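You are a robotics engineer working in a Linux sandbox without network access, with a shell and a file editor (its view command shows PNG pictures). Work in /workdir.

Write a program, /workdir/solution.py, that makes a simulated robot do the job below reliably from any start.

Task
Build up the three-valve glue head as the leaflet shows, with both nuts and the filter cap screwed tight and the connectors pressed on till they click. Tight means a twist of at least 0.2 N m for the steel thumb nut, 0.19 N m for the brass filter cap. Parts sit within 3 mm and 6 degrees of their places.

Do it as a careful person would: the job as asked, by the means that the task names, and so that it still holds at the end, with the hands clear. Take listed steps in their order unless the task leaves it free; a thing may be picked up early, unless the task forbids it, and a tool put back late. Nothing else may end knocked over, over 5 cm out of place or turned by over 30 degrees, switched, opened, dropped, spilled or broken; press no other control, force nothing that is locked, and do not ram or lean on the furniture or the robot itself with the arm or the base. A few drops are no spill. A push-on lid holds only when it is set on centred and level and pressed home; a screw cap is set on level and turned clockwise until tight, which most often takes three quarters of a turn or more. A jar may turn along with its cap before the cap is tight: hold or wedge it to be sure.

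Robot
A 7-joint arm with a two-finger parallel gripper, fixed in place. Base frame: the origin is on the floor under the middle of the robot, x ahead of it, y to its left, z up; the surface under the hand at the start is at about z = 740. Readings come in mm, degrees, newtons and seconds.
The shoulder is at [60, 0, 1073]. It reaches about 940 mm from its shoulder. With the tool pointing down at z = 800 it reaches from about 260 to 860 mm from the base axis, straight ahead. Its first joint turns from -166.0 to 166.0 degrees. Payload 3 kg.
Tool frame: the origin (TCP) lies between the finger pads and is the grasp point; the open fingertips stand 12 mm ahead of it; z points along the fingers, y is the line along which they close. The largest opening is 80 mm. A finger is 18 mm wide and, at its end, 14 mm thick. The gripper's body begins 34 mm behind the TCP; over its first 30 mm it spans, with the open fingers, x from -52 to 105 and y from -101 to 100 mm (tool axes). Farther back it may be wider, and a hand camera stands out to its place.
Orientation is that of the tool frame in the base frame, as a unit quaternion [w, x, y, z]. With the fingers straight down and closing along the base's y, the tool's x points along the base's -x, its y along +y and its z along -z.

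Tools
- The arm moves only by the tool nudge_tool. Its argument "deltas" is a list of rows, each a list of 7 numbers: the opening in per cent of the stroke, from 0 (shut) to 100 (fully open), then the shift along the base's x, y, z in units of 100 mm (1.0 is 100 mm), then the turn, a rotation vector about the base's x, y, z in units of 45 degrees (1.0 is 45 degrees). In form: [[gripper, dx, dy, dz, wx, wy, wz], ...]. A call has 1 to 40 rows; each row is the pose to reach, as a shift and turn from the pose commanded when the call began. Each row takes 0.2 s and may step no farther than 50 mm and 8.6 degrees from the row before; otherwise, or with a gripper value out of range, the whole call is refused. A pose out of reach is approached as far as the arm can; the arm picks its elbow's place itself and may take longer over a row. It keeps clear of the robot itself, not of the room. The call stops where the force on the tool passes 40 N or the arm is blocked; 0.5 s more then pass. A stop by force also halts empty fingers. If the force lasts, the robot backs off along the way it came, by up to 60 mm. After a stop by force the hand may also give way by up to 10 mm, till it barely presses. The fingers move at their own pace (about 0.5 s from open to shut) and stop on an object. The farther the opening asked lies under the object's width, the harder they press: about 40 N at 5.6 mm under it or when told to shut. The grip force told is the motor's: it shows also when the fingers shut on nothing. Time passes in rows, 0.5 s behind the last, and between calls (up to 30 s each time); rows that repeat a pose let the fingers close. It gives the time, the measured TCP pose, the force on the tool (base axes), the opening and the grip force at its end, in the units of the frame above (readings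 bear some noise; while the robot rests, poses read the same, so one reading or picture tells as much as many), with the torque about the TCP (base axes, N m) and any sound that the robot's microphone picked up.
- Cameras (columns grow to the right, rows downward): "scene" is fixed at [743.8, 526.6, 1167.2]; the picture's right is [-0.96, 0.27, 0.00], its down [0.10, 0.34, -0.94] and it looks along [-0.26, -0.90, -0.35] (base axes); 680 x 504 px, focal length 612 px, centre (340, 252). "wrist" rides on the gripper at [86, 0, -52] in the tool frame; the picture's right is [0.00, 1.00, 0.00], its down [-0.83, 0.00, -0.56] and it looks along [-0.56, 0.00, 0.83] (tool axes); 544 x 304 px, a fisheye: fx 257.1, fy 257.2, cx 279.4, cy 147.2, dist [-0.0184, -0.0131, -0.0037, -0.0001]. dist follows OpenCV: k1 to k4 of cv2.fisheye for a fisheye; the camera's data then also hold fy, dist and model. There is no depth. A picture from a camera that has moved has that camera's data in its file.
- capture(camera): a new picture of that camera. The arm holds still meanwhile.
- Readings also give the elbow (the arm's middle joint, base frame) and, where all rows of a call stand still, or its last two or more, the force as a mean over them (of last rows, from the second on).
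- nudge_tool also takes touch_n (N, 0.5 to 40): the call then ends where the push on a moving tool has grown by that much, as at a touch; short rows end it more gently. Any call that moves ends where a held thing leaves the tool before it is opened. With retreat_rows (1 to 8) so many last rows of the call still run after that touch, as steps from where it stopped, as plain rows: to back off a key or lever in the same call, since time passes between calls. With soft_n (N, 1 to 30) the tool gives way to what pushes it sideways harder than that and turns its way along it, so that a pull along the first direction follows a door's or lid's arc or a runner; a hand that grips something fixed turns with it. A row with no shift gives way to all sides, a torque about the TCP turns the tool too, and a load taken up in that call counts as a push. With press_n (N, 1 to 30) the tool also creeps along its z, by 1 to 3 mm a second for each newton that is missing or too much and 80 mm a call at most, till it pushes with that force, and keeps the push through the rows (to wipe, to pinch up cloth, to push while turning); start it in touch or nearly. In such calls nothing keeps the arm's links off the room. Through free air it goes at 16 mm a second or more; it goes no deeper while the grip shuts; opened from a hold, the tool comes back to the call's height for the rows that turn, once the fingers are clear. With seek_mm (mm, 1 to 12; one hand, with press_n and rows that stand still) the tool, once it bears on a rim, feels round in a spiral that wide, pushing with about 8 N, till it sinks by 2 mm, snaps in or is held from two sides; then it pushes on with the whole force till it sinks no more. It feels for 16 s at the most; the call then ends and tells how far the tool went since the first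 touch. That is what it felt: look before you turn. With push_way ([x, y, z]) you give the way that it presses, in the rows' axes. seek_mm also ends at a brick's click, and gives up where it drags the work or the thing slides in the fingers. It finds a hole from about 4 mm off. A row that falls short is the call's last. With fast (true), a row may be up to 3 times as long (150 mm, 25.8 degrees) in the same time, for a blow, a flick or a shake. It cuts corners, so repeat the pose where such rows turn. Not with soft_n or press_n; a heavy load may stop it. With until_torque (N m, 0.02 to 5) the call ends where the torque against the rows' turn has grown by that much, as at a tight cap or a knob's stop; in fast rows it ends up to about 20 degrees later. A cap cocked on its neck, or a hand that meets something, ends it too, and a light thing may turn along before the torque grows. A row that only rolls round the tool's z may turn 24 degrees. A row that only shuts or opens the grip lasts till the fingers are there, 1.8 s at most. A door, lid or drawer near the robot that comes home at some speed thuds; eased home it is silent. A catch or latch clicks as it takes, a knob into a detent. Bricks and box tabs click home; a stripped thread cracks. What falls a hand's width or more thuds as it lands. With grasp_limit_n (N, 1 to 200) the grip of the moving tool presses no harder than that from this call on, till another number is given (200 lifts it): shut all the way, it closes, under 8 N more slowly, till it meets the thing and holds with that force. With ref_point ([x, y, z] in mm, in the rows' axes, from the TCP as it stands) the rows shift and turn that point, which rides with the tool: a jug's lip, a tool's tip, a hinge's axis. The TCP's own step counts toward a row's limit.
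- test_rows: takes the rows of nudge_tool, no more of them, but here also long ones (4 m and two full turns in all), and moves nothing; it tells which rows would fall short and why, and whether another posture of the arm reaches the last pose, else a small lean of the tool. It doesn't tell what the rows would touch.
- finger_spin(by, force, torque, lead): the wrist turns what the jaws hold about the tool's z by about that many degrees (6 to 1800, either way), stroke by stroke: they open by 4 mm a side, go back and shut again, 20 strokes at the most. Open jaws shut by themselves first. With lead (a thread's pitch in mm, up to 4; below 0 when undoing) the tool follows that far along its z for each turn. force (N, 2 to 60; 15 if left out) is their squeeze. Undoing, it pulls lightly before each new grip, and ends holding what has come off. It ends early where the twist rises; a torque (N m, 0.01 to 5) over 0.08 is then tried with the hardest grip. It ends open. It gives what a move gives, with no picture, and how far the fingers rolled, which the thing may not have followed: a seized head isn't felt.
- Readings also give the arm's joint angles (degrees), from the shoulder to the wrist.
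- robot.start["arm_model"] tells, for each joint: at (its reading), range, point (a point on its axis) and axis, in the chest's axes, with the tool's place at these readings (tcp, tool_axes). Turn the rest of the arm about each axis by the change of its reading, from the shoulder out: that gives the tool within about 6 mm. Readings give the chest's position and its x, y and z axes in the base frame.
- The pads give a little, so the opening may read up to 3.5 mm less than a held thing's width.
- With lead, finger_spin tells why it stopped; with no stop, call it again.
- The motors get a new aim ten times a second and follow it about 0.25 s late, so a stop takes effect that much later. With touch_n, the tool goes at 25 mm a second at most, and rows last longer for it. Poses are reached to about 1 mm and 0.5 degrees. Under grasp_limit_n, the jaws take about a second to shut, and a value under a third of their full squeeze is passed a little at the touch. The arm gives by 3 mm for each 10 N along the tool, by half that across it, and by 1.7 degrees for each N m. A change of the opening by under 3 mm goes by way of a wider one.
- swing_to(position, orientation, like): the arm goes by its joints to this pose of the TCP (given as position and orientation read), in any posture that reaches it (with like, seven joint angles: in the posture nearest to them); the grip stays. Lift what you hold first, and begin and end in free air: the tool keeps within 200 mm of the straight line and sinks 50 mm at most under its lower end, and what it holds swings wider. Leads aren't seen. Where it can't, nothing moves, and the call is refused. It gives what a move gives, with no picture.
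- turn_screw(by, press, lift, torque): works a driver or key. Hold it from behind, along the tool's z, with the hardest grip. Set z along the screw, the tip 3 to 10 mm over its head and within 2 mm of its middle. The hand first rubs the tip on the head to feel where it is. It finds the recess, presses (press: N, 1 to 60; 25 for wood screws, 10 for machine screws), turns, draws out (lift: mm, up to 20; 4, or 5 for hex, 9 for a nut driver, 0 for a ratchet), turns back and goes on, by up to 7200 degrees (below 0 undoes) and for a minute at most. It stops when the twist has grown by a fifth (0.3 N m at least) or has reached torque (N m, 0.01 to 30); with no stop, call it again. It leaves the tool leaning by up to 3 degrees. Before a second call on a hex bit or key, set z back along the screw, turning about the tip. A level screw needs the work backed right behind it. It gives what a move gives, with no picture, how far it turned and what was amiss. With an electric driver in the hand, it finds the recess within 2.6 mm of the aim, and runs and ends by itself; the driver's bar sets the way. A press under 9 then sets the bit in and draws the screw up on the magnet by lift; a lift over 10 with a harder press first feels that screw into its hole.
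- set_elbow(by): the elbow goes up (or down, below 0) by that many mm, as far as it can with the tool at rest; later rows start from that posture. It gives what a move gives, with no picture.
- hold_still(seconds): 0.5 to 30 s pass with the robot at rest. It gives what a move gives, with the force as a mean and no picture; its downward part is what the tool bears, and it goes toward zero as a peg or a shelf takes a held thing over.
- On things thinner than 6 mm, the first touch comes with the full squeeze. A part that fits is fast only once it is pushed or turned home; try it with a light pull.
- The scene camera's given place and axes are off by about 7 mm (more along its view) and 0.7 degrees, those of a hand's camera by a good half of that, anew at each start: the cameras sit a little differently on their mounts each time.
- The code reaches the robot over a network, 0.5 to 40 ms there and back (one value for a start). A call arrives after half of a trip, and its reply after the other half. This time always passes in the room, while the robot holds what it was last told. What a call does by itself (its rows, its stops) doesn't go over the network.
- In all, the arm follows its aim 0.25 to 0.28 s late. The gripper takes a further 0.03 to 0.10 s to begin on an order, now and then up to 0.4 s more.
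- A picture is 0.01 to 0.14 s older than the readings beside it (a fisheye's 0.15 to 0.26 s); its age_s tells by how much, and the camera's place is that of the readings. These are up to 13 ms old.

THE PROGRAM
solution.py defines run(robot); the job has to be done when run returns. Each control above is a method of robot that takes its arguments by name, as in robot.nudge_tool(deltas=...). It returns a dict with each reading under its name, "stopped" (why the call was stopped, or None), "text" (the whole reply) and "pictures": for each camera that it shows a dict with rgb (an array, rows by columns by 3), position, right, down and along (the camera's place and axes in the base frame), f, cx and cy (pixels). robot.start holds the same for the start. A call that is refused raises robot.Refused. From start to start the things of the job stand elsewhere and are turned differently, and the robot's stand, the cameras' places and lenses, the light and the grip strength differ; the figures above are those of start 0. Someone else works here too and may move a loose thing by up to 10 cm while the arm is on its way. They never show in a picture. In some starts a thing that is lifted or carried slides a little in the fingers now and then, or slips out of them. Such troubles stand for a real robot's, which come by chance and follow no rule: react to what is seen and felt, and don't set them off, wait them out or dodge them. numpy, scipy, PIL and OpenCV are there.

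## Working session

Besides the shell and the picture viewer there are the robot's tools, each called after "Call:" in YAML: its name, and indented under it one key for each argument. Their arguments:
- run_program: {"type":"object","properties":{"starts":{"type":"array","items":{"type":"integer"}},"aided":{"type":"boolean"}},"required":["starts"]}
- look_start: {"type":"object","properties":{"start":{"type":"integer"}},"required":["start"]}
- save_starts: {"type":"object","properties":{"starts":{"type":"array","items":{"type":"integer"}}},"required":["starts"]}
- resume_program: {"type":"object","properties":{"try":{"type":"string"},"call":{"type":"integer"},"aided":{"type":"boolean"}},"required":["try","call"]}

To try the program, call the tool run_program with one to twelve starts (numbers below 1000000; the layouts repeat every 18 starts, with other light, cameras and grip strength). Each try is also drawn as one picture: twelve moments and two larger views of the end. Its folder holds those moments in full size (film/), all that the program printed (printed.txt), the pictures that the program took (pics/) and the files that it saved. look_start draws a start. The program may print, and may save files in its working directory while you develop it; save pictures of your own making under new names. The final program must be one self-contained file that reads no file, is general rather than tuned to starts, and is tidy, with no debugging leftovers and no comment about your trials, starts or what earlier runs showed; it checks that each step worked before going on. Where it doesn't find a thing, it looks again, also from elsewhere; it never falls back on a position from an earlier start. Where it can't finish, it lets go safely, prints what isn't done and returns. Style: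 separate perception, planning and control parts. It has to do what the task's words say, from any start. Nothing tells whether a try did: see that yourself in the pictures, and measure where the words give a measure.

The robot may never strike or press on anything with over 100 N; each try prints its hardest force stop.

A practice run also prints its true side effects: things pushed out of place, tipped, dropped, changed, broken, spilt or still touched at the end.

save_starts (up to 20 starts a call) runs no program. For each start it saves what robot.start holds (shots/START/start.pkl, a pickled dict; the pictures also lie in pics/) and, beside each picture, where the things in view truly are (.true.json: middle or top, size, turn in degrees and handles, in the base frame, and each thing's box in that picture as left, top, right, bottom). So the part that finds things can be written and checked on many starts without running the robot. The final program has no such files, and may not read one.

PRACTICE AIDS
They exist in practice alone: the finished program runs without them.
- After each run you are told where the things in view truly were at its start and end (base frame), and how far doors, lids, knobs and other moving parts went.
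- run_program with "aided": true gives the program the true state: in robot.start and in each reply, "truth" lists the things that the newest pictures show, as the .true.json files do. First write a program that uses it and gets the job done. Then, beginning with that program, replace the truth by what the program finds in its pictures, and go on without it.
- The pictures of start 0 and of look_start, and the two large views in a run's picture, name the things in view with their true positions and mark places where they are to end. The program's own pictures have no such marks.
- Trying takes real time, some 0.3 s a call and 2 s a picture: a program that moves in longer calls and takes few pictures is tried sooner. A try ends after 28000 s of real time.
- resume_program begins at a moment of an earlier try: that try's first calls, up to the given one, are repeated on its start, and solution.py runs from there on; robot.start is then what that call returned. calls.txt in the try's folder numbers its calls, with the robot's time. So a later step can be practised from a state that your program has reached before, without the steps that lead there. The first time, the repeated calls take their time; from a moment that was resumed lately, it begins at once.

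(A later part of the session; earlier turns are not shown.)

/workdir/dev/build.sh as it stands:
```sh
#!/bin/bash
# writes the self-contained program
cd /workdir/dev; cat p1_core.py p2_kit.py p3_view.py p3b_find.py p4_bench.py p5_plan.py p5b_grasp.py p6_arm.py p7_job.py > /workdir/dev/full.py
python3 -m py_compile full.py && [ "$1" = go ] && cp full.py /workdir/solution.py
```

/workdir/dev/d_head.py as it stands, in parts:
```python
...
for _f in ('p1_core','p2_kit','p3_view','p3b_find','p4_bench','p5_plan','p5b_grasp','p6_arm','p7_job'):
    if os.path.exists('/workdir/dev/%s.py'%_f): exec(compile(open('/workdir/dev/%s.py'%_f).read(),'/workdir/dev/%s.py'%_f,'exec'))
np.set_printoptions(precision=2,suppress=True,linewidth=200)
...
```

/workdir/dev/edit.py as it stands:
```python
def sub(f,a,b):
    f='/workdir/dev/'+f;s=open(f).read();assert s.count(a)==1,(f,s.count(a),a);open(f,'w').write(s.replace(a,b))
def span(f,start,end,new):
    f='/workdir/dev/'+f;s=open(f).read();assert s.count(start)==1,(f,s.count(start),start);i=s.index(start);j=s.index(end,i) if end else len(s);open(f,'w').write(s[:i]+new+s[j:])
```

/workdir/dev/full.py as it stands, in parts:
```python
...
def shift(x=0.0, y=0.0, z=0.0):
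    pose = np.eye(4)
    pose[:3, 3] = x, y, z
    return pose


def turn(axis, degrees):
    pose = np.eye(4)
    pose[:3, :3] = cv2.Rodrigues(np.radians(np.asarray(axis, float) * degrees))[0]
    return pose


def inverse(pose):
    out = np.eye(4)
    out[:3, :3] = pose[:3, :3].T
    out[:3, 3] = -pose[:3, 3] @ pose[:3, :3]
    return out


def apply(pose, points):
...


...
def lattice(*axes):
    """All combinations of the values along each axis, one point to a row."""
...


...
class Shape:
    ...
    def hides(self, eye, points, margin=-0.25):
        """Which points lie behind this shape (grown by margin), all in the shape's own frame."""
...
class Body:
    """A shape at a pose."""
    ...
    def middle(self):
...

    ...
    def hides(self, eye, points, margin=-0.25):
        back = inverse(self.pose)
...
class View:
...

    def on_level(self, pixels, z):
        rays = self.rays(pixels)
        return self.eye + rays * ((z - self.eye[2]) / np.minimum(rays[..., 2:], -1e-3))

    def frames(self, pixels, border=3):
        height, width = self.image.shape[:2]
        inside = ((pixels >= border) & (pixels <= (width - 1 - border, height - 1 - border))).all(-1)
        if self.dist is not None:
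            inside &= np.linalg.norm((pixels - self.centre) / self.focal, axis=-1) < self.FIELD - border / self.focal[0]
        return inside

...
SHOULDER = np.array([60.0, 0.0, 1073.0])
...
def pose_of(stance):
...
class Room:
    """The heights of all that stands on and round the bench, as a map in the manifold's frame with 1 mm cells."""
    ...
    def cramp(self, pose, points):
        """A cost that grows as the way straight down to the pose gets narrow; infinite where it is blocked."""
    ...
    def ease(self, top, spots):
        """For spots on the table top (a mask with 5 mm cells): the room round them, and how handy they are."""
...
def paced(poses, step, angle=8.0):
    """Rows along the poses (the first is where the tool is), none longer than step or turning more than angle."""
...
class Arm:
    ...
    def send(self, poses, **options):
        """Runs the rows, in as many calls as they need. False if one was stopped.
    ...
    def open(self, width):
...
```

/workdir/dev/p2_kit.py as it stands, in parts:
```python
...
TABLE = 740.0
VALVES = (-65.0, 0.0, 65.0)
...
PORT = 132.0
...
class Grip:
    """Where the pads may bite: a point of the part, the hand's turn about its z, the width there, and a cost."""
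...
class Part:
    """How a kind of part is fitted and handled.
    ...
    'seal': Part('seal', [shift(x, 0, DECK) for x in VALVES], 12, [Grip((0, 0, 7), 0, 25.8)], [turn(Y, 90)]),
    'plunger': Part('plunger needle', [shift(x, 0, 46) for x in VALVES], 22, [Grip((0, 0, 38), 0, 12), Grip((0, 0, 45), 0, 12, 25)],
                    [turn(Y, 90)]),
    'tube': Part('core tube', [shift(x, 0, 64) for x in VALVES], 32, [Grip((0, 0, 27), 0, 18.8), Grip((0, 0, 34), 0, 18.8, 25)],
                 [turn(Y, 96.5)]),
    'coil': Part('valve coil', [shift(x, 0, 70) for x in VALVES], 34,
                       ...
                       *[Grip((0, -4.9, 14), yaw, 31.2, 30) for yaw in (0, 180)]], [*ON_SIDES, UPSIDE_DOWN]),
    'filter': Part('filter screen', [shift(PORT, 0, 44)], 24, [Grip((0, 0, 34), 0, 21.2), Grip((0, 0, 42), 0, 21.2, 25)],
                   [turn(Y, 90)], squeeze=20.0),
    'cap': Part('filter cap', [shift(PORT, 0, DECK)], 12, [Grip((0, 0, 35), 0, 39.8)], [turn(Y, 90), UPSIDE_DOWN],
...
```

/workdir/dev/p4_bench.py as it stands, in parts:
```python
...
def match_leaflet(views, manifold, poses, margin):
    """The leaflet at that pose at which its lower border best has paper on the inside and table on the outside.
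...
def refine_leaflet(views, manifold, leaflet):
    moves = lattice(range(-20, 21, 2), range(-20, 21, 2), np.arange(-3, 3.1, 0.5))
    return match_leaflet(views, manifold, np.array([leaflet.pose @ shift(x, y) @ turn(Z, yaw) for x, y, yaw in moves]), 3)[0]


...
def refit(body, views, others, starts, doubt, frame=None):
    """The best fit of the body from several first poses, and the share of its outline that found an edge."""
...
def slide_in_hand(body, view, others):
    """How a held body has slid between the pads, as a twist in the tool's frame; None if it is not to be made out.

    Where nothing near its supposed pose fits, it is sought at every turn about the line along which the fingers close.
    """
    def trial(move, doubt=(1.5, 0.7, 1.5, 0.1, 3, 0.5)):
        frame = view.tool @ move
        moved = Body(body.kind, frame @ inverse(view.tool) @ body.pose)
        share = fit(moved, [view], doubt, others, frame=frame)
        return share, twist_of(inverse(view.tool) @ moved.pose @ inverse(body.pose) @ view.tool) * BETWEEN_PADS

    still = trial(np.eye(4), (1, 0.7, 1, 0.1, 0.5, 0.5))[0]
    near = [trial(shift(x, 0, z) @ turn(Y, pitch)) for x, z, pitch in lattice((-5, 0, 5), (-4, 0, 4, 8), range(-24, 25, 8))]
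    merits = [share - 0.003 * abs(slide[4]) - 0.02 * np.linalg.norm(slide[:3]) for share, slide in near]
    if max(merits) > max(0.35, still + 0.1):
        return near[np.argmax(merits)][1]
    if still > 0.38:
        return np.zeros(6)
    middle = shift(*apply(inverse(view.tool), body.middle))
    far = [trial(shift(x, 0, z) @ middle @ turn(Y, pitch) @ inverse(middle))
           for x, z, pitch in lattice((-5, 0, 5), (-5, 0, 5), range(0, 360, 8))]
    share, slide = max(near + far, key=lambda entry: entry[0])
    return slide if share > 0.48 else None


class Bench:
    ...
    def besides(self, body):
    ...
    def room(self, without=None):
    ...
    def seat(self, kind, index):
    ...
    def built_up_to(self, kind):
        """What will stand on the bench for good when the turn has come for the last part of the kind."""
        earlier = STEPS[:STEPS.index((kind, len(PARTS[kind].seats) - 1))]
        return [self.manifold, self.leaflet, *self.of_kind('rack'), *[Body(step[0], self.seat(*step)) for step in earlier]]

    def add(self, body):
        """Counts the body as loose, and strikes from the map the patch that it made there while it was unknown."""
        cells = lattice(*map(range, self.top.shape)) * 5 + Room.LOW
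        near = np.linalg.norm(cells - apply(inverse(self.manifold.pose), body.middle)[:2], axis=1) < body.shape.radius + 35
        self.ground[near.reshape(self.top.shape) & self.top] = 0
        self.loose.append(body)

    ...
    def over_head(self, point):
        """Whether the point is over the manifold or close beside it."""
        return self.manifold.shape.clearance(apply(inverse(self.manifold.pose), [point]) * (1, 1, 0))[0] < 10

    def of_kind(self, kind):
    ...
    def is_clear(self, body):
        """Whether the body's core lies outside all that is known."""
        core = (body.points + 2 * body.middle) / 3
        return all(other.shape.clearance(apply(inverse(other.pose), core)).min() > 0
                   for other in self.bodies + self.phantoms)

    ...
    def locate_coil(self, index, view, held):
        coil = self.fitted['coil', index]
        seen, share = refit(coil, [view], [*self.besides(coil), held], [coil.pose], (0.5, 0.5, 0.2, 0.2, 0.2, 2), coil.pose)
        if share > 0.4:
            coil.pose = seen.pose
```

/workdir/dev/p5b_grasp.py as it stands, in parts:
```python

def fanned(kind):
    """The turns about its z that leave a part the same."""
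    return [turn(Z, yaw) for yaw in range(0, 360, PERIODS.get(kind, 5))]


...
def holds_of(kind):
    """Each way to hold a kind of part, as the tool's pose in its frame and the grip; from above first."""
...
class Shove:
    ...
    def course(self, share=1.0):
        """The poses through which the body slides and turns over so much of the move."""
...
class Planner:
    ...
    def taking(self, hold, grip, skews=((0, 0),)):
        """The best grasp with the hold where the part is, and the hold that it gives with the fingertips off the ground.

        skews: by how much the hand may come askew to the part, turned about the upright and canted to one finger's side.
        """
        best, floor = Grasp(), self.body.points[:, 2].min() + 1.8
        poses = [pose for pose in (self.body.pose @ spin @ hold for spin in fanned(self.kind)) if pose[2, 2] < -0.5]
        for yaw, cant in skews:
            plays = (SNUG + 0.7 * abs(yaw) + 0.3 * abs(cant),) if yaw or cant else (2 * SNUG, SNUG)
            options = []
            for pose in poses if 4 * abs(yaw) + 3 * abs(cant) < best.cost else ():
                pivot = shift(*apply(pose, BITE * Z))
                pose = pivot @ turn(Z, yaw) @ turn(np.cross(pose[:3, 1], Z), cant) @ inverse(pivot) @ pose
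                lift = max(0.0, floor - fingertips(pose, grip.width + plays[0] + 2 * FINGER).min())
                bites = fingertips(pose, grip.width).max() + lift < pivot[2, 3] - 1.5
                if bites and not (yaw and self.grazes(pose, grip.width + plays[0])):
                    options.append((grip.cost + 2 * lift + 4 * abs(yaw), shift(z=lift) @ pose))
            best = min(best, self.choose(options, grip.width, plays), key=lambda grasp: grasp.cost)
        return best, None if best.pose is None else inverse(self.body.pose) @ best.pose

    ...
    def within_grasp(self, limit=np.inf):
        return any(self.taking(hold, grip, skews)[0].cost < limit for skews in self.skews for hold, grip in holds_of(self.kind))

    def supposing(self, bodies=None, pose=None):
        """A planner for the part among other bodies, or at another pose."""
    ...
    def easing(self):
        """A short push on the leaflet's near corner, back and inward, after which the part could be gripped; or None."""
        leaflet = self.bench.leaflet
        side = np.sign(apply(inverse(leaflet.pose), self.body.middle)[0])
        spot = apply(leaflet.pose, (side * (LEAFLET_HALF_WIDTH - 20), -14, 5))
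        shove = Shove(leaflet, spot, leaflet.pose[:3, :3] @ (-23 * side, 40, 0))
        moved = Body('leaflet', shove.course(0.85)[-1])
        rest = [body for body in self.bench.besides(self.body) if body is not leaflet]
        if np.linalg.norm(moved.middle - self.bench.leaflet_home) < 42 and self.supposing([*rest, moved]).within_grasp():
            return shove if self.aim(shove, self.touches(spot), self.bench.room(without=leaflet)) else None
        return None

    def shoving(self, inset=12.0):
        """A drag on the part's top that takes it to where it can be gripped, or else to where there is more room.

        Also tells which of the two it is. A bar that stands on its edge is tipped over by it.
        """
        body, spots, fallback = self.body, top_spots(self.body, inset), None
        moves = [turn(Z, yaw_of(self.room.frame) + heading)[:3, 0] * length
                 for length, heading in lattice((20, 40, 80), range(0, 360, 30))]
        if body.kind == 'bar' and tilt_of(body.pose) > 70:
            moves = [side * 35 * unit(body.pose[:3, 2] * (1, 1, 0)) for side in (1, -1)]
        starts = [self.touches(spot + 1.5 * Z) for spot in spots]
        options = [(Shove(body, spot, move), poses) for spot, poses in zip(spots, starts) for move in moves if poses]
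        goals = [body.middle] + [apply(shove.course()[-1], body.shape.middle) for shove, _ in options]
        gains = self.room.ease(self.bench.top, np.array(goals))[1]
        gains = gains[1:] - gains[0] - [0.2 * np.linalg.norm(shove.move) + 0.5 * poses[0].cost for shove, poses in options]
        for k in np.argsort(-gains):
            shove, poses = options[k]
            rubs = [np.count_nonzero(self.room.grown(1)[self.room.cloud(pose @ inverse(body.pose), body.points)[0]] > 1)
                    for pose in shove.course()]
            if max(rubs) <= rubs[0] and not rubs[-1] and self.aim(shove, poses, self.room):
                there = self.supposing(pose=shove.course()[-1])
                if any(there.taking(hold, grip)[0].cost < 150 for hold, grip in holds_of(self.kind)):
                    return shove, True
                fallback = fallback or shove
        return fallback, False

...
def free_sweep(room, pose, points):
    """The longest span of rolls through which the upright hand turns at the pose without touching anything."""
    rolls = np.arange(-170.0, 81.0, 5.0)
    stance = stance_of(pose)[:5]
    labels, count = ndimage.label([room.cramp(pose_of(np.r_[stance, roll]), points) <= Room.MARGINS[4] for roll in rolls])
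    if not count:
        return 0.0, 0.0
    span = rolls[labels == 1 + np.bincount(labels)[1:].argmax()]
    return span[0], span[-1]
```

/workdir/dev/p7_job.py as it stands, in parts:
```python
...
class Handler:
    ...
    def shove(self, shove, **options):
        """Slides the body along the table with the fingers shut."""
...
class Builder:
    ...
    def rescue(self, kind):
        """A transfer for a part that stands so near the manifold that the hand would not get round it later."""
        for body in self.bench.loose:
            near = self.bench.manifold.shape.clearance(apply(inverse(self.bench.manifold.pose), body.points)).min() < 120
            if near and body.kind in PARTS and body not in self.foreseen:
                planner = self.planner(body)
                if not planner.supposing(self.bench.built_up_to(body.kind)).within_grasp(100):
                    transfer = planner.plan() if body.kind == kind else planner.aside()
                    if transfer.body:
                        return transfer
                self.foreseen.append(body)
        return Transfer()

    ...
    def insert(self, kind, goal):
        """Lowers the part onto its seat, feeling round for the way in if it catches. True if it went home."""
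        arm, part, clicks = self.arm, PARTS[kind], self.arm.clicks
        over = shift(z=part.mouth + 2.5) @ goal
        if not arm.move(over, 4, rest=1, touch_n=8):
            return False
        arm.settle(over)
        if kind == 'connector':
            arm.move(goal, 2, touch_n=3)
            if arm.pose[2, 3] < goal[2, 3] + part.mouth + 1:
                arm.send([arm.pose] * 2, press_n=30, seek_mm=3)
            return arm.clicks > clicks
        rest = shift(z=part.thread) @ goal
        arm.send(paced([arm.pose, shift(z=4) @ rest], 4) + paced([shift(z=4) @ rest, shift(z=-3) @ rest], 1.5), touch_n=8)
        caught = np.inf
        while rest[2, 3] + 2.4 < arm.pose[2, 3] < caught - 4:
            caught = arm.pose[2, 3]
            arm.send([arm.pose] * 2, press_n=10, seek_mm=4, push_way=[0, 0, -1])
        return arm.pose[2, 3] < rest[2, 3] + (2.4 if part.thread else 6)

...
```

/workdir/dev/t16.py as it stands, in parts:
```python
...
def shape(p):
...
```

```bash
cd /workdir/dev; cat p1_core.py p5_plan.py; ./build.sh; awk 'length>120 {print FILENAME":"FNR": "length}' p[1-7]*.py
```

```text
"""Builds the three-valve glue head of the leaflet.

Lengths are in mm, angles in degrees, forces in N; poses are 4x4 matrices in the base frame.
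The parts of this file: geometry, the models of the kit, perception, planning, control, the job.
"""
import copy
import functools
import itertools
import re

import cv2
import numpy as np
from scipy import ndimage
from scipy.spatial.transform import Rotation

# ----------------------------------------------------------------------------------------------
# Geometry
# ----------------------------------------------------------------------------------------------

X, Y, Z = np.eye(3)


def unit(v):
    v = np.asarray(v, float)
    return v / (np.linalg.norm(v, axis=-1, keepdims=True) + 1e-12)


def shift(x=0.0, y=0.0, z=0.0):
    pose = np.eye(4)
    pose[:3, 3] = x, y, z
    return pose


def turn(axis, degrees):
    pose = np.eye(4)
    pose[:3, :3] = cv2.Rodrigues(np.radians(np.asarray(axis, float) * degrees))[0]
    return pose


def inverse(pose):
    out = np.eye(4)
    out[:3, :3] = pose[:3, :3].T
    out[:3, 3] = -pose[:3, 3] @ pose[:3, :3]
    return out


def apply(pose, points):
    return np.asarray(points, float) @ pose[:3, :3].T + pose[:3, 3]


def nudged(pose, twist):
    """The pose after a shift and a turn (six numbers) in its own axes."""
    return pose @ shift(*twist[:3]) @ turn(twist[3:], 1.0)


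def twist_of(pose):
    return np.r_[pose[:3, 3], Rotation.from_matrix(pose[:3, :3]).as_rotvec(degrees=True)]


def gap(a, b):
    """Shift and rotation vector, in base axes, that lead from pose a to pose b."""
    spin = Rotation.from_matrix(b[:3, :3] @ a[:3, :3].T).as_rotvec(degrees=True)
    return b[:3, 3] - a[:3, 3], spin


def between(a, b, share):
    move, spin = gap(a, b)
    pose = turn(spin, share) @ a
    pose[:3, 3] = a[:3, 3] + move * share
    return pose


def yaw_of(pose):
    return bearing(pose[:3, 0])


def bearing(point):
    return float(np.degrees(np.arctan2(point[1], point[0])))


def tilt_of(pose):
    return angle_between(pose[:3, 2], Z)


def angle_between(a, b):
    return float(np.degrees(np.arccos(np.clip(unit(a) @ unit(b), -1, 1))))


def wrap(degrees, period=360.0):
    return (degrees + period / 2) % period - period / 2


def lattice(*axes):
    """All combinations of the values along each axis, one point to a row."""
    return np.stack(np.meshgrid(*axes, indexing='ij'), -1).reshape(-1, len(axes)).astype(float)


def distance(a, b):
    return float(np.linalg.norm(a[:3, 3] - b[:3, 3]))


class Solid:
    """A convex body: its bounding planes, its corners and sample points on its edges.

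    An edge sample is a row of point, tangent and the normals of the two faces that meet there.
    """
    SIDES = 12

    def __init__(self, frame, planes=(), corners=(), edges=(), mantle=None):
        self.planes = np.reshape(planes, (-1, 4)) @ (inverse(frame) * np.outer((1, 1, 1, -1), (1, 1, 1, -1)))
        self.corners = apply(frame, np.reshape(corners, (-1, 3)))
        self.edges = np.concatenate([np.zeros((0, 4, 3)), *edges]) @ frame[:3, :3].T
        self.edges[:, 0] += frame[:3, 3]
        self.mantle = mantle and (frame, *mantle)


def box(x0, x1, y0, y1, z0, z1, step=3.0, edges='all', frame=np.eye(4)):
    low, high = np.array([x0, y0, z0], float), np.array([x1, y1, z1], float)
    planes = np.array([[*a, h] for a, h in zip(np.eye(3), high)]
                      + [[*-a, -l] for a, l in zip(np.eye(3), low)])
    samples = []
    for along in range(3):
        a, b = [k for k in range(3) if k != along]
        count = max(2, int((high[along] - low[along]) / step))
        for sa, sb in itertools.product((-1, 1), repeat=2):
            if edges == 'none' or (edges == 'top' and (b, sb) != (2, 1)):
                continue
            rows = np.zeros((count, 4, 3))
            rows[:, 0, along] = np.linspace(low[along], high[along], count + 2)[1:-1]
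            rows[:, 0, a] = high[a] if sa > 0 else low[a]
            rows[:, 0, b] = high[b] if sb > 0 else low[b]
            rows[:, 1, along], rows[:, 2, a], rows[:, 3, b] = 1, sa, sb
            samples.append(rows)
    corners = np.array(list(itertools.product((x0, x1), (y0, y1), (z0, z1))), float)
    return Solid(frame, np.resize(planes, (Solid.SIDES + 2, 4)), corners, samples)


def spokes(count):
    angles = (np.arange(count) + 0.5) * 2 * np.pi / count
    return np.stack([np.cos(angles), np.sin(angles), 0 * angles], 1)


def circle_samples(radius, z, face, wall):
    out = spokes(int(np.clip(2.2 * radius, 10, 36)))
    flat = face * Z + 0 * out
    return np.stack([radius * out + z * Z, np.cross(Z, out), flat, out if wall else flat], 1)


def rod(radius, z0, z1, frame=np.eye(4), rims=(True, True), sides=True):
    """A cylinder along the z of its frame; rims and sides tell which outlines show in pictures."""
    offsets = np.r_[np.full(Solid.SIDES, radius * np.cos(np.pi / Solid.SIDES)), z1, -z0]
    planes = np.c_[np.vstack([spokes(Solid.SIDES), Z, -Z]), offsets]
    corners = np.vstack([radius * spokes(16) + z * Z for z in (z0, z1)])
    samples = [circle_samples(radius, z, face, True) for z, face, shown in zip((z0, z1), (-1, 1), rims) if shown]
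    return Solid(frame, planes, corners, samples, (radius, z0, z1) if sides else None)


def rim(radius, z, frame=np.eye(4), face=1):
    """The edge of a hole or a spot on a flat face."""
    return Solid(frame, edges=[circle_samples(radius, z, face, False)])


class Shape:
    """A rigid thing made of convex solids."""

    def __init__(self, *solids):
        self.solids = [s for s in solids if len(s.planes)]
        self.planes = np.array([s.planes for s in self.solids])
        self.corners = np.vstack([s.corners for s in self.solids])
        self.edges = np.concatenate([s.edges for s in solids])
        self.mantles = [s.mantle for s in solids if s.mantle]
        ends = np.cumsum([len(s.corners) for s in self.solids])
        self.spans = [slice(a, b) for a, b in zip([0, *ends], ends)]
        self.middle = (self.corners.min(0) + self.corners.max(0)) / 2
        self.sizes = np.sort(np.ptp(self.corners, axis=0))
        self.area = self.sizes[0] * self.sizes[1]
        self.radius = np.linalg.norm(self.corners - self.middle, axis=1).max()

    def outline(self, eye):
        """Points and tangents of the edges that face the eye, in the shape's own frame."""
        facing = np.einsum('nkj,nj->nk', self.edges[:, 2:], unit(eye - self.edges[:, 0])).max(1) > 0.02
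        points, tangents = [self.edges[facing, 0]], [self.edges[facing, 1]]
        for frame, radius, z0, z1 in self.mantles:
            level = apply(inverse(frame), eye) * (1, 1, 0)
            near = radius / (np.linalg.norm(level) + 1e-9)
            if near < 0.8:
                heights = np.linspace(z0, z1, max(2, int((z1 - z0) / 2.5)) + 2)[1:-1, None] * Z
                for side in (-1, 1):
                    foot = near * unit(level) + side * np.sqrt(1 - near ** 2) * np.cross(Z, unit(level))
                    points.append(apply(frame, radius * foot + heights))
                    tangents.append(np.tile(frame[:3, 2], (len(heights), 1)))
        return np.vstack(points), np.vstack(tangents)

    def hides(self, eye, points, margin=-0.25):
        """Which points lie behind this shape (grown by margin), all in the shape's own frame."""
        sight = eye - points
        length = np.linalg.norm(sight, axis=1)
        sight = sight / length[:, None]
        along = ((self.middle - points) * sight).sum(1)
        aside = np.linalg.norm(self.middle - points - along[:, None] * sight, axis=1)
        near = np.flatnonzero((aside < self.radius + abs(margin)) & (along > -self.radius))
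        hidden = np.zeros(len(points), bool)
        if len(near):
            normals = self.planes[..., :3].reshape(-1, 3).T
            slack = self.planes[..., 3].ravel() + margin - points[near] @ normals
            rate = sight[near] @ normals + 1e-9
            size = (len(near), *self.planes.shape[:2])
            cross = (slack / rate).reshape(size)
            leaving = (rate > 0).reshape(size)
            enter = np.where(leaving, 0, cross).max(2).clip(0)
            leave = np.minimum(np.where(leaving, cross, np.inf).min(2), length[near, None])
            hidden[near] = (leave > enter + 0.05).any(1)
        return hidden

    def clearance(self, points):
        """About how far the points (own frame) are from the shape; below 0 inside it."""
        heights = np.einsum('nj,skj->nsk', points, self.planes[..., :3]) - self.planes[..., 3]
        return heights.max(2).min(1)


class Body:
    """A shape at a pose."""

    def __init__(self, kind, pose, shape=None):
        self.kind = kind
        self.pose = pose
        self.shape = shape or SHAPES[kind]

    @property
    def place(self):
        return self.pose[:3, 3]

    @property
    def middle(self):
        return apply(self.pose, self.shape.middle)

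    @property
    def points(self):
        return apply(self.pose, np.vstack([self.shape.corners, self.shape.edges[:, 0]]))

    def hides(self, eye, points, margin=-0.25):
        back = inverse(self.pose)
        return self.shape.hides(apply(back, eye), apply(back, points), margin)


# ----------------------------------------------------------------------------------------------
# Planning: reach, room, routes and grasps
# ----------------------------------------------------------------------------------------------

SHOULDER = np.array([60.0, 0.0, 1073.0])
UPPER_ARM, FOREARM, WRIST_BACK, WRIST_ASIDE = 326.6, 392.8, 207.0, 88.0
DOWN = np.diag([-1.0, 1.0, -1.0, 1.0])
ROLL_RANGE = (-207.0, 117.0)
CEILING = TABLE + 520
BITE, SNUG, LEEWAY = 6.0, 8.0, 2.0

# The arm's outer links as balls: how far each lies along the forearm and along the sixth joint's axis from the wrist.
BALL_RADIUS = 53.0
FOREARM_BALLS = np.array([(0, -3), (0, 40), (0, 80), (60, 0), (60, 65), (120, 0), (120, 50), (180, 15), (240, 0)])


def stance_of(pose):
    """A tool pose as six numbers: its place, its lean from straight down and its roll, near the last joint's angle."""
    along, joint = pose[:3, 2], Posture(pose).last_joint
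    lean = unit([along[1], -along[0], 0]) * angle_between(along, -Z)
    roll = bearing(pose[:3, 3] - SHOULDER) - yaw_of(turn(lean, -1) @ pose @ DOWN)
    return np.r_[pose[:3, 3], lean[:2], joint + wrap(roll - joint)]


def pose_of(stance):
    yaw = bearing(stance[:3] - SHOULDER) - stance[5]
    return shift(*stance[:3]) @ turn([*stance[3:5], 0], 1) @ turn(Z, yaw) @ DOWN


class Posture:
    """The arm at a tool pose with its elbow up; or, given the last joint's reading, as it really stands.

    stretch: the distance from shoulder to wrist. bend: how much more steeply than the forearm the tool points down.
    """

    def __init__(self, pose, last_joint=None):
        along = pose[:3, 2]
        flange = pose[:3, 3] - WRIST_BACK * along
        ahead = unit(np.cross(along, np.cross(flange - SHOULDER, along)))
        for _ in range(3):
            line = flange - WRIST_ASIDE * ahead - SHOULDER
            stretch, out = np.linalg.norm(line), unit(line * (1, 1, 0))
            dip = np.arccos(np.clip((stretch ** 2 + FOREARM ** 2 - UPPER_ARM ** 2) / (2 * stretch * FOREARM), -1, 1))
            slope, pitch = bearing([line @ out, line[2]]) - np.degrees(dip) - 12, bearing([along @ out, along[2]])
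            angle = np.radians(max(slope, pitch + 15))
            forearm = np.cos(angle) * out + np.sin(angle) * Z
            ahead = unit(forearm - (forearm @ along) * along)
        if last_joint is not None:
            ahead = -(pose @ turn(Z, -last_joint))[:3, 0]
        wrist = flange - WRIST_ASIDE * ahead
        self.last_joint = wrap(45 - bearing(-ahead @ pose[:3, :3])) - 45
        self.stretch, self.bend = np.linalg.norm(wrist - SHOULDER), slope - pitch
        self.balls = np.vstack([wrist + FOREARM_BALLS @ [-forearm, np.cross(ahead, along)],
                                flange + np.outer((0, 40, 80), along)])


def strain(pose):
    """How awkward a tool pose is for the arm: 0 at ease, infinite out of reach."""
    posture = Posture(pose)
    stretch, bend, roll, twist = posture.stretch, posture.bend, posture.last_joint, abs(posture.last_joint + 45)
    if not (200 < stretch < UPPER_ARM + FOREARM - 1.5 and bend > -15 and ROLL_RANGE[0] < roll < ROLL_RANGE[1]):
        return np.inf
    excess = np.maximum(0, [260 - stretch, stretch - 690, stretch - 706, 15 - bend, twist - 115, twist - 142])
    return float(excess @ (0.5, 0.5, 2, 0.5, 0.25, 1.5))


class Room:
    """The heights of all that stands on and round the bench, as a map in the manifold's frame with 1 mm cells."""
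    LOW, SIZE = np.array([-800, -700]), (1600, 1300)
    MARGINS = {6: 0.0, 4: 4.0, 2: 16.0, 1: 30.0, 0: 45.0}
    TRAVEL_MARGIN, TALLEST_LOOSE = 10, 50.0
    ARM_MARGIN, LEAST_ARM_MARGIN = 35.0, 7.0
    BLOCKS = lattice(range(-22, 23), range(-22, 23)).astype(int)

    def __init__(self, frame, ground, bodies):
        self.frame, self.back = frame, inverse(frame)
        self.heights = cv2.resize(np.float32(ground), self.SIZE[::-1], interpolation=cv2.INTER_NEAREST)
        self.layers = {}
        for body in bodies:
            for solid in body.shape.solids:
                self.stamp(solid, self.back @ body.pose)

    def stamp(self, solid, pose):
        corners = apply(pose, solid.corners)
        spots = corners[:, :2] - self.LOW
        low = np.clip(np.floor(spots.min(0)).astype(int), 0, np.subtract(self.SIZE, 1))
        high = np.clip(np.ceil(spots.max(0)).astype(int) + 1, low + 1, self.SIZE)
        inside = np.zeros(high - low, np.uint8)
        cv2.fillConvexPoly(inside, cv2.convexHull(np.int32((spots - low)[:, ::-1] * 16)), 1, cv2.LINE_8, 4)
        x, y = np.ogrid[low[0]:high[0], low[1]:high[1]]
        roof = np.full(inside.shape, corners[:, 2].max())
        for plane in solid.planes:
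            normal = pose[:3, :3] @ plane[:3]
            if normal[2] > 0.3:
                offset = plane[3] + normal @ (pose[:3, 3] - (*self.LOW, 0))
                roof = np.minimum(roof, (offset - normal[0] * x - normal[1] * y) / normal[2])
        patch = self.heights[low[0]:high[0], low[1]:high[1]]
        np.maximum(patch, roof * inside, out=patch)

    def grown(self, margin):
        if margin not in self.layers:
            disc = cv2.getStructuringElement(cv2.MORPH_ELLIPSE, (2 * margin + 1,) * 2)
            self.layers[margin] = cv2.dilate(self.heights, disc)
        return self.layers[margin]

    def cloud(self, pose, points):
        """The map cells and the heights of points that ride with the tool."""
        local = apply(self.back @ pose, points)
        cells = np.clip((local[:, :2] - self.LOW + 0.5).astype(int), 0, np.subtract(self.SIZE, 1))
        return tuple(cells.T), local[:, 2]

    def support(self, points):
        """The height of what a thing would come to lie on at the points, not counting a graze."""
        return cv2.erode(self.heights, np.ones((3, 3), np.uint8))[self.cloud(np.eye(4), points)[0]]

    def coarse(self):
        return self.heights.reshape(self.SIZE[0] // 4, 4, -1, 4).max((1, 3))

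    def under(self, balls):
        """For each of the arm's balls and each 4 mm block round it: the level distance and the height over it."""
        local = apply(self.back, balls)
        blocks = ((local[:, None, :2] - self.LOW) // 4).astype(int) + self.BLOCKS
        tops = self.coarse[tuple(np.moveaxis(np.clip(blocks, 0, np.subtract(self.coarse.shape, 1)), 2, 0))]
        return 4 * np.hypot(*self.BLOCKS.T), local[:, 2:] - tops

    def arm_gap(self, balls):
        aside, over = self.under(balls)
        return np.hypot(aside, np.maximum(over, 0)).min() - BALL_RADIUS

    def cramp(self, pose, points):
        """A cost that grows as the way straight down to the pose gets narrow; infinite where it is blocked."""
        cells, heights = self.cloud(pose, points)
        cost = np.inf
        for margin in sorted(self.MARGINS):
            if (self.grown(margin)[cells] > heights).any():
                break
            cost = self.MARGINS[margin]
        gap = self.arm_gap(Posture(pose).balls) if cost < np.inf else 0
        return cost + 2 * max(0.0, self.ARM_MARGIN - gap) if gap > self.LEAST_ARM_MARGIN + 2 else np.inf

    def safe_height(self, pose, points):
        """The least height of the tool at which it can travel there, also over a part that was moved unseen."""
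        cells, heights = self.cloud(pose, points)
        hand = (np.maximum(self.grown(self.TRAVEL_MARGIN)[cells], self.TALLEST_LOOSE) - heights).max()
        aside, over = self.under(Posture(pose).balls)
        dome = (BALL_RADIUS + self.ARM_MARGIN) ** 2 - aside ** 2
        return pose[2, 3] + max(hand + self.TRAVEL_MARGIN, (np.sqrt(dome[dome > 0]) - over[:, dome > 0]).max())

    def ease(self, top, spots):
        """For spots on the table top (a mask with 5 mm cells): the room round them, and how handy they are."""
        heights, cells = self.heights[::5, ::5], tuple(np.array(self.cloud(np.eye(4), spots)[0]) // 5)
        room, headroom = (5 * cv2.distanceTransform(np.uint8(free), cv2.DIST_L2, 5)[cells]
                          for free in ((heights < 2) & top, heights < 110))
        reach = np.hypot(*(spots - SHOULDER)[:, :2].T)
        return room, np.minimum(room, 140) + 0.4 * np.minimum(headroom, 220) - 0.5 * np.maximum(0, abs(reach - 520) - 90)

    def clearings(self, top, near):
        """A few spots on the table top with much room round them and at an easy reach."""
        spots = apply(self.frame, np.pad(np.argwhere(top) * 5 + self.LOW, ((0, 0), (0, 1))))
        room, merit = self.ease(top, spots)
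        merit = np.where(room > 40, merit - 0.04 * np.linalg.norm(spots - near, axis=1), -np.inf)
        chosen = []
        while len(chosen) < 4 and merit.max(initial=-np.inf) > -np.inf:
            chosen.append(spots[merit.argmax()])
            merit[np.linalg.norm(spots - chosen[-1], axis=1) < 70] = -np.inf
        return chosen


def drawn_in(stance, pull):
    out = (stance[:3] - SHOULDER) * (1, 1, 0)
    return stance - np.r_[unit(out) * np.clip(np.linalg.norm(out) - 300, 0, pull), 0, 0, 0]


def route(start, goal, room, points):
    """Legs from start to goal: straight up, across no higher than need be, straight down. None if there is no way.

    Where the straight way across is blocked, it is drawn in toward the robot: in its middle, or all along.
    """
    a, b = stance_of(start), stance_of(goal)
    ways = [[a, b]]
    for pull in (80, 160, 260):
        ways += [[a, drawn_in((a + b) / 2, pull), b], [a, drawn_in(a, pull), drawn_in(b, pull), b]]
    for way in map(np.array, ways):
        steps = np.abs(np.diff(way, axis=0)).T
        marks = np.r_[0, np.cumsum(np.hypot(*steps[:2]) + 4 * np.hypot(*steps[3:5]) + 2 * steps[5])]
        if marks[-1] < 6:
            return [[start, goal]]
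        along = np.linspace(0, marks[-1], int(marks[-1] / 10) + 2)
        stances = np.transpose([np.interp(along, marks, column) for column in way.T])
        needs = np.array([room.safe_height(pose_of(s), points) for s in stances])
        slope = 0.7 * np.maximum(0, np.abs(along - along[:, None]) - 25)
        stances[:, 2] = np.maximum(stances[:, 2], (needs - slope).max(1))
        across = [pose_of(s) for s in stances]
        if stances[:, 2].max() < CEILING and all(np.isfinite(strain(p)) for p in across[2:-2]):
            return [[start, across[0]], across, [across[-1], goal]]
    return None


def outlook(camera, target, span, roll, pitch):
    """The tool pose from which the hand camera sees the target from so far off, clear of the fingers.

    camera: its pose in the tool frame. pitch: how far the hand tips to make it look more steeply down.
    """
    pose = turn(Z, bearing(target - SHOULDER) - roll) @ turn(Y, pitch) @ DOWN
    return shift(*target - apply(pose @ camera, span * unit([0, -0.08, 1]))) @ pose
p2_kit.py:91: 132
p2_kit.py:93: 128
p2_kit.py:105: 121
p4_bench.py:94: 125
p4_bench.py:160: 124
p4_bench.py:213: 123
p4_bench.py:218: 123
p4_bench.py:351: 124
p5_plan.py:157: 121
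p5b_grasp.py:131: 121
p5b_grasp.py:133: 121
p5b_grasp.py:221: 128
p5b_grasp.py:241: 121
p5b_grasp.py:248: 121
p5b_grasp.py:266: 123
p5b_grasp.py:327: 122
p7_job.py:448: 121
p7_job.py:530: 122
```

```bash
cd /workdir/dev; cat > ed10.py <<'E'
from edit import *
sub('p2_kit.py',"""    'plunger': Part('plunger needle', [shift(x, 0, 46) for x in VALVES], 22, [Grip((0, 0, 38), 0, 12), Grip((0, 0, 45), 0, 12, 25)],
                    [turn(Y, 90)]),""","""    'plunger': Part('plunger needle', [shift(x, 0, 46) for x in VALVES], 22,
                    [Grip((0, 0, 38), 0, 12), Grip((0, 0, 45), 0, 12, 25)], [turn(Y, 90)]),""")
sub('p2_kit.py',"""    'tube': Part('core tube', [shift(x, 0, 64) for x in VALVES], 32, [Grip((0, 0, 27), 0, 18.8), Grip((0, 0, 34), 0, 18.8, 25)],
                 [turn(Y, 96.5)]),""","""    'tube': Part('core tube', [shift(x, 0, 64) for x in VALVES], 32,
                 [Grip((0, 0, 27), 0, 18.8), Grip((0, 0, 34), 0, 18.8, 25)], [turn(Y, 96.5)]),""")
sub('p2_kit.py',"""    'filter': Part('filter screen', [shift(PORT, 0, 44)], 24, [Grip((0, 0, 34), 0, 21.2), Grip((0, 0, 42), 0, 21.2, 25)],
                   [turn(Y, 90)], squeeze=20.0),""","""    'filter': Part('filter screen', [shift(PORT, 0, 44)], 24,
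                   [Grip((0, 0, 34), 0, 21.2), Grip((0, 0, 42), 0, 21.2, 25)], [turn(Y, 90)], squeeze=20.0),""")
sub('p4_bench.py',"""    return match_leaflet(views, manifold, np.array([leaflet.pose @ shift(x, y) @ turn(Z, yaw) for x, y, yaw in moves]), 3)[0]""","""    poses = np.array([leaflet.pose @ shift(x, y) @ turn(Z, yaw) for x, y, yaw in moves])
    return match_leaflet(views, manifold, poses, 3)[0]""")
sub('p4_bench.py',"""    near = [trial(shift(x, 0, z) @ turn(Y, pitch)) for x, z, pitch in lattice((-5, 0, 5), (-4, 0, 4, 8), range(-24, 25, 8))]""","""    near = [trial(shift(x, 0, z) @ turn(Y, pitch))
            for x, z, pitch in lattice((-5, 0, 5), (-4, 0, 4, 8), range(-24, 25, 8))]""")
sub('p4_bench.py',"""        return [self.manifold, self.leaflet, *self.of_kind('rack'), *[Body(step[0], self.seat(*step)) for step in earlier]]""","""        fitted = [Body(step[0], self.seat(*step)) for step in earlier]
        return [self.manifold, self.leaflet, *self.of_kind('rack'), *fitted]""")
sub('p4_bench.py',"""        near = np.linalg.norm(cells - apply(inverse(self.manifold.pose), body.middle)[:2], axis=1) < body.shape.radius + 35""","""        middle = apply(inverse(self.manifold.pose), body.middle)
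        near = np.linalg.norm(cells - middle[:2], axis=1) < body.shape.radius + 35""")
sub('p4_bench.py',"""        coil = self.fitted['coil', index]
        seen, share = refit(coil, [view], [*self.besides(coil), held], [coil.pose], (0.5, 0.5, 0.2, 0.2, 0.2, 2), coil.pose)""","""        coil, doubt = self.fitted['coil', index], (0.5, 0.5, 0.2, 0.2, 0.2, 2)
        seen, share = refit(coil, [view], [*self.besides(coil), held], [coil.pose], doubt, coil.pose)""")
sub('p5_plan.py',"""        reach = np.hypot(*(spots - SHOULDER)[:, :2].T)
        return room, np.minimum(room, 140) + 0.4 * np.minimum(headroom, 220) - 0.5 * np.maximum(0, abs(reach - 520) - 90)""","""        awkward = np.maximum(0, abs(np.hypot(*(spots - SHOULDER)[:, :2].T) - 520) - 90)
        return room, np.minimum(room, 140) + 0.4 * np.minimum(headroom, 220) - 0.5 * awkward""")
sub('p5b_grasp.py',"""The best grasp with the hold where the part is, and the hold that it gives with the fingertips off the ground.

        skews: by how much the hand may come askew to the part, turned about the upright and canted to one finger's side.""","""The best grasp with the hold where the part is, and the hold that it gives with the fingertips kept clear.

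        skews: by how much the hand may come askew to the part, turned about the upright and canted to one side.""")
sub('p5b_grasp.py',"""        return any(self.taking(hold, grip, skews)[0].cost < limit for skews in self.skews for hold, grip in holds_of(self.kind))""","""        return any(self.taking(hold, grip, skews)[0].cost < limit
                   for skews in self.skews for hold, grip in holds_of(self.kind))""")
sub('p5b_grasp.py',"""A short push on the leaflet's near corner, back and inward, after which the part could be gripped; or None.""","""A short push on the leaflet's near corner, back and inward, after which the part can be gripped; or None.""")
sub('p5b_grasp.py',"""        if np.linalg.norm(moved.middle - self.bench.leaflet_home) < 42 and self.supposing([*rest, moved]).within_grasp():""","""        strayed = np.linalg.norm(moved.middle - self.bench.leaflet_home)
        if strayed < 42 and self.supposing([*rest, moved]).within_grasp():""")
sub('p5b_grasp.py',"""        gains = self.room.ease(self.bench.top, np.array(goals))[1]
        gains = gains[1:] - gains[0] - [0.2 * np.linalg.norm(shove.move) + 0.5 * poses[0].cost for shove, poses in options]
""","""        costs = [0.2 * np.linalg.norm(shove.move) + 0.5 * poses[0].cost for shove, poses in options]
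        gains = self.room.ease(self.bench.top, np.array(goals))[1][1:] - costs
""")
sub('p5b_grasp.py',"""        goals = [body.middle] + [apply(shove.course()[-1], body.shape.middle) for shove, _ in options]""","""        goals = [body.middle] + [apply(shove.course()[-1], body.shape.middle) for shove, _ in options]""")
sub('p5b_grasp.py',"""    labels, count = ndimage.label([room.cramp(pose_of(np.r_[stance, roll]), points) <= Room.MARGINS[4] for roll in rolls])""","""    free = [room.cramp(pose_of(np.r_[stance, roll]), points) <= Room.MARGINS[4] for roll in rolls]
    labels, count = ndimage.label(free)""")
sub('p7_job.py',"""            near = self.bench.manifold.shape.clearance(apply(inverse(self.bench.manifold.pose), body.points)).min() < 120
""","""            near = self.bench.manifold.clearance(body.points) < 120
""")
sub('p7_job.py',"""        arm.send(paced([arm.pose, shift(z=4) @ rest], 4) + paced([shift(z=4) @ rest, shift(z=-3) @ rest], 1.5), touch_n=8)""","""        near = shift(z=4) @ rest
        arm.send(paced([arm.pose, near], 4) + paced([near, shift(z=-3) @ rest], 1.5), touch_n=8)""")
sub('p1_core.py',"""        return self.shape.hides(apply(back, eye), apply(back, points), margin)
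""","""        return self.shape.hides(apply(back, eye), apply(back, points), margin)

    def clearance(self, points):
        \"\"\"About how far the nearest of the points is from the body; below 0 inside it.\"\"\"
        return self.shape.clearance(apply(inverse(self.pose), points)).min()
""")
sub('p4_bench.py',"""        return self.manifold.shape.clearance(apply(inverse(self.manifold.pose), [point]) * (1, 1, 0))[0] < 10""","""        return self.manifold.clearance([np.r_[point[:2], TABLE]]) < 10""")
sub('p4_bench.py',"""        return all(other.shape.clearance(apply(inverse(other.pose), core)).min() > 0
                   for other in self.bodies + self.phantoms)""","""        return all(other.clearance(core) > 0 for other in self.bodies + self.phantoms)""")
sub('p1_core.py',"        self.area = self.sizes[0] * self.sizes[1]\n","")
sub('p5b_grasp.py',"\ndef fanned(kind):","\n\ndef fanned(kind):")
E
python3 ed10.py; grep -n "\.area" p*.py; ./build.sh; awk 'length>120 {print FILENAME":"FNR": "length}' p[1-7]*.py; cat build.sh
cat > lint.py <<'E'
import ast,re,collections
src=open('/workdir/dev/full.py').read();t=ast.parse(src)
words=collections.Counter(re.findall(r'[A-Za-z_]\w*',re.sub(r'"""(.|\n)*?"""','',src)))
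for n in ast.walk(t):
    if isinstance(n,(ast.FunctionDef,ast.ClassDef)) and words[n.name]<2 and not n.name.startswith('__'): print('unused',n.name)
    if isinstance(n,ast.Attribute) and isinstance(n.ctx,ast.Store) and words[n.attr]<2: print('unused attr',n.attr)
    if isinstance(n,ast.Name) and isinstance(n.ctx,ast.Store) and words[n.id]<2: print('unused name',n.id)
    if isinstance(n,ast.FunctionDef):
        st={x.id for x in ast.walk(n) if isinstance(x,ast.Name) and isinstance(x.ctx,ast.Store)}|{a.arg for a in n.args.args};ld={x.id for x in ast.walk(n) if isinstance(x,ast.Name) and isinstance(x.ctx,ast.Load)}
        for u in st-ld-{'_','self'}: print('unused local',n.name,u)
L=src.split('\n')
for i,l in enumerate(L):
    if re.match(r'(def|class) |@',l) and not L[i-1].startswith('@') and not (L[i-1]=='' and L[i-2]=='' and L[i-3]!=''): print('blank lines',i,l[:40])
    if l.startswith('# ---') and L[i-1]=='' and L[i-2]!='' and i>20: print('blank before section',i,L[i+1])
    if l!=l.rstrip(): print('trailing',i)
E
python3 lint.py
```

```text
#!/bin/bash
# writes the self-contained program
cd /workdir/dev; cat p1_core.py p2_kit.py p3_view.py p3b_find.py p4_bench.py p5_plan.py p5b_grasp.py p6_arm.py p7_job.py > /workdir/dev/full.py
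python3 -m py_compile full.py && [ "$1" = go ] && cp full.py /workdir/solution.py
unused run
unused on_level
blank before section 891 # Perception: what stands where on the bench
blank before section 1247 # Planning: reach, room, routes and grasps
blank lines 1456 def fanned(kind):
blank before section 1789 # Control: moving the arm
```

```bash
cd /workdir/dev; cat > ed11.py <<'E'
from edit import *
sub('p5b_grasp.py',"""        goals = [body.middle] + [apply(shove.course()[-1], body.shape.middle) for shove, _ in options]""","""        goals = np.reshape([apply(shove.course()[-1], body.shape.middle) for shove, _ in options], (-1, 3))""")
sub('p5b_grasp.py',"self.room.ease(self.bench.top, np.array(goals))[1][1:] - costs","self.room.ease(self.bench.top, goals)[1] - costs")
span('p3_view.py','    def on_level(','    def frames(','')
for f in ('p1_core','p2_kit','p3_view','p3b_find','p4_bench','p5_plan','p5b_grasp','p6_arm','p7_job'):
    p='/workdir/dev/%s.py'%f;s=open(p).read().strip('\n')+'\n'
    open(p,'w').write(s if f=='p1_core' else '\n\n'+s)
E
python3 ed11.py; ./build.sh; python3 lint.py; wc -l full.py; cat t68.py | head -30
```

```text
unused run
2544 full.py
__name__='x';exec(open('vw.py').read())
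run='034_start57';cps=sorted(int(f.split('cp')[-1][:-4]) for f in glob.glob('/workdir/runs/%s/cp*'%run));b=lcp(run,cps[-1]);body=b.of_kind('connector')[0]
L=lambda p:np.round(apply(inverse(b.manifold.pose),p))
print(L(body.middle),np.round(inverse(b.manifold.pose)@body.pose,2)[:3,:3],np.round(body.middle))
p=Planner(b,body,b.seat('connector',2),[])
for s in top_spots(body,2):
    T=p.touches(s+1.5*Z);print(L(s),len(T),T and (round(T[0].cost),np.round(stance_of(T[0].pose)[3:])))
print(p.shoving(2))
spot=top_spots(body,2)[2];poses=p.touches(spot+1.5*Z);print(np.round(stance_of(poses[0].pose)),strain(poses[0].pose),Posture(poses[0].pose).bend)
for length,heading in lattice((35,80),range(180,360,30)):
    sh=Shove(body,spot,turn(Z,yaw_of(p.room.frame)+heading)[:3,0]*length)
    rubs=[np.count_nonzero(p.room.grown(1)[p.room.cloud(pose@inverse(body.pose),body.points)[0]]>1) for pose in sh.course()]
    way=[shift(*s*sh.move)@poses[0].pose for s in np.linspace(.1,1,7)]
    print(length,heading,rubs,round(Posture(way[-1]).bend),strain(way[-1]),max(p.room.cramp(q,hand_points(2)) for q in way))
```

```bash
cd /workdir/dev; time python3 t68.py | head -14; sed -i 's/spy(Planner,.shoving.,lambda r,s:/spy(Planner,"shoving",lambda r,s,**k:/' d_run.py; grep -n shoving d_run.py; echo "exec(open('/workdir/dev/d_run.py').read())" > ../solution.py
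```

```text
[ 15. -59.  11.] [[-0.   -0.79 -0.61]
 [ 0.    0.61 -0.79]
 [ 1.   -0.    0.  ]] [377. 515. 751.]
[ 11. -56.  22.] 0 []
[ 24. -54.  22.] 0 []
[ 12. -70.  22.] 1 (49, array([  22.,  -15., -176.]))
[  9. -43.  22.] 0 []
[ -3. -58.  22.] 0 []
[ 24. -53.  22.] 0 []
[ 10. -43.  22.] 0 []
(None, False)
[ 369.  511.  778.   22.  -15. -176.] 16.76299763815861 -13.296683431475344
35.0 180.0 [np.int64(23), np.int64(25), np.int64(25), np.int64(21), np.int64(12), np.int64(10), np.int64(23), np.int64(21), np.int64(17)] -12 14.107016158582333 inf
35.0 210.0 [np.int64(23), np.int64(19), np.int64(8), np.int64(4), np.int64(11), np.int64(0), np.int64(0), np.int64(0), np.int64(0)] -14 15.113636492689029 inf
57:spy(Planner,"shoving",lambda r,s,**k:log('SHOVE',shv(r[0]),r[1]))
real	0m3.201s
user	0m3.260s
sys	0m0.123s
```

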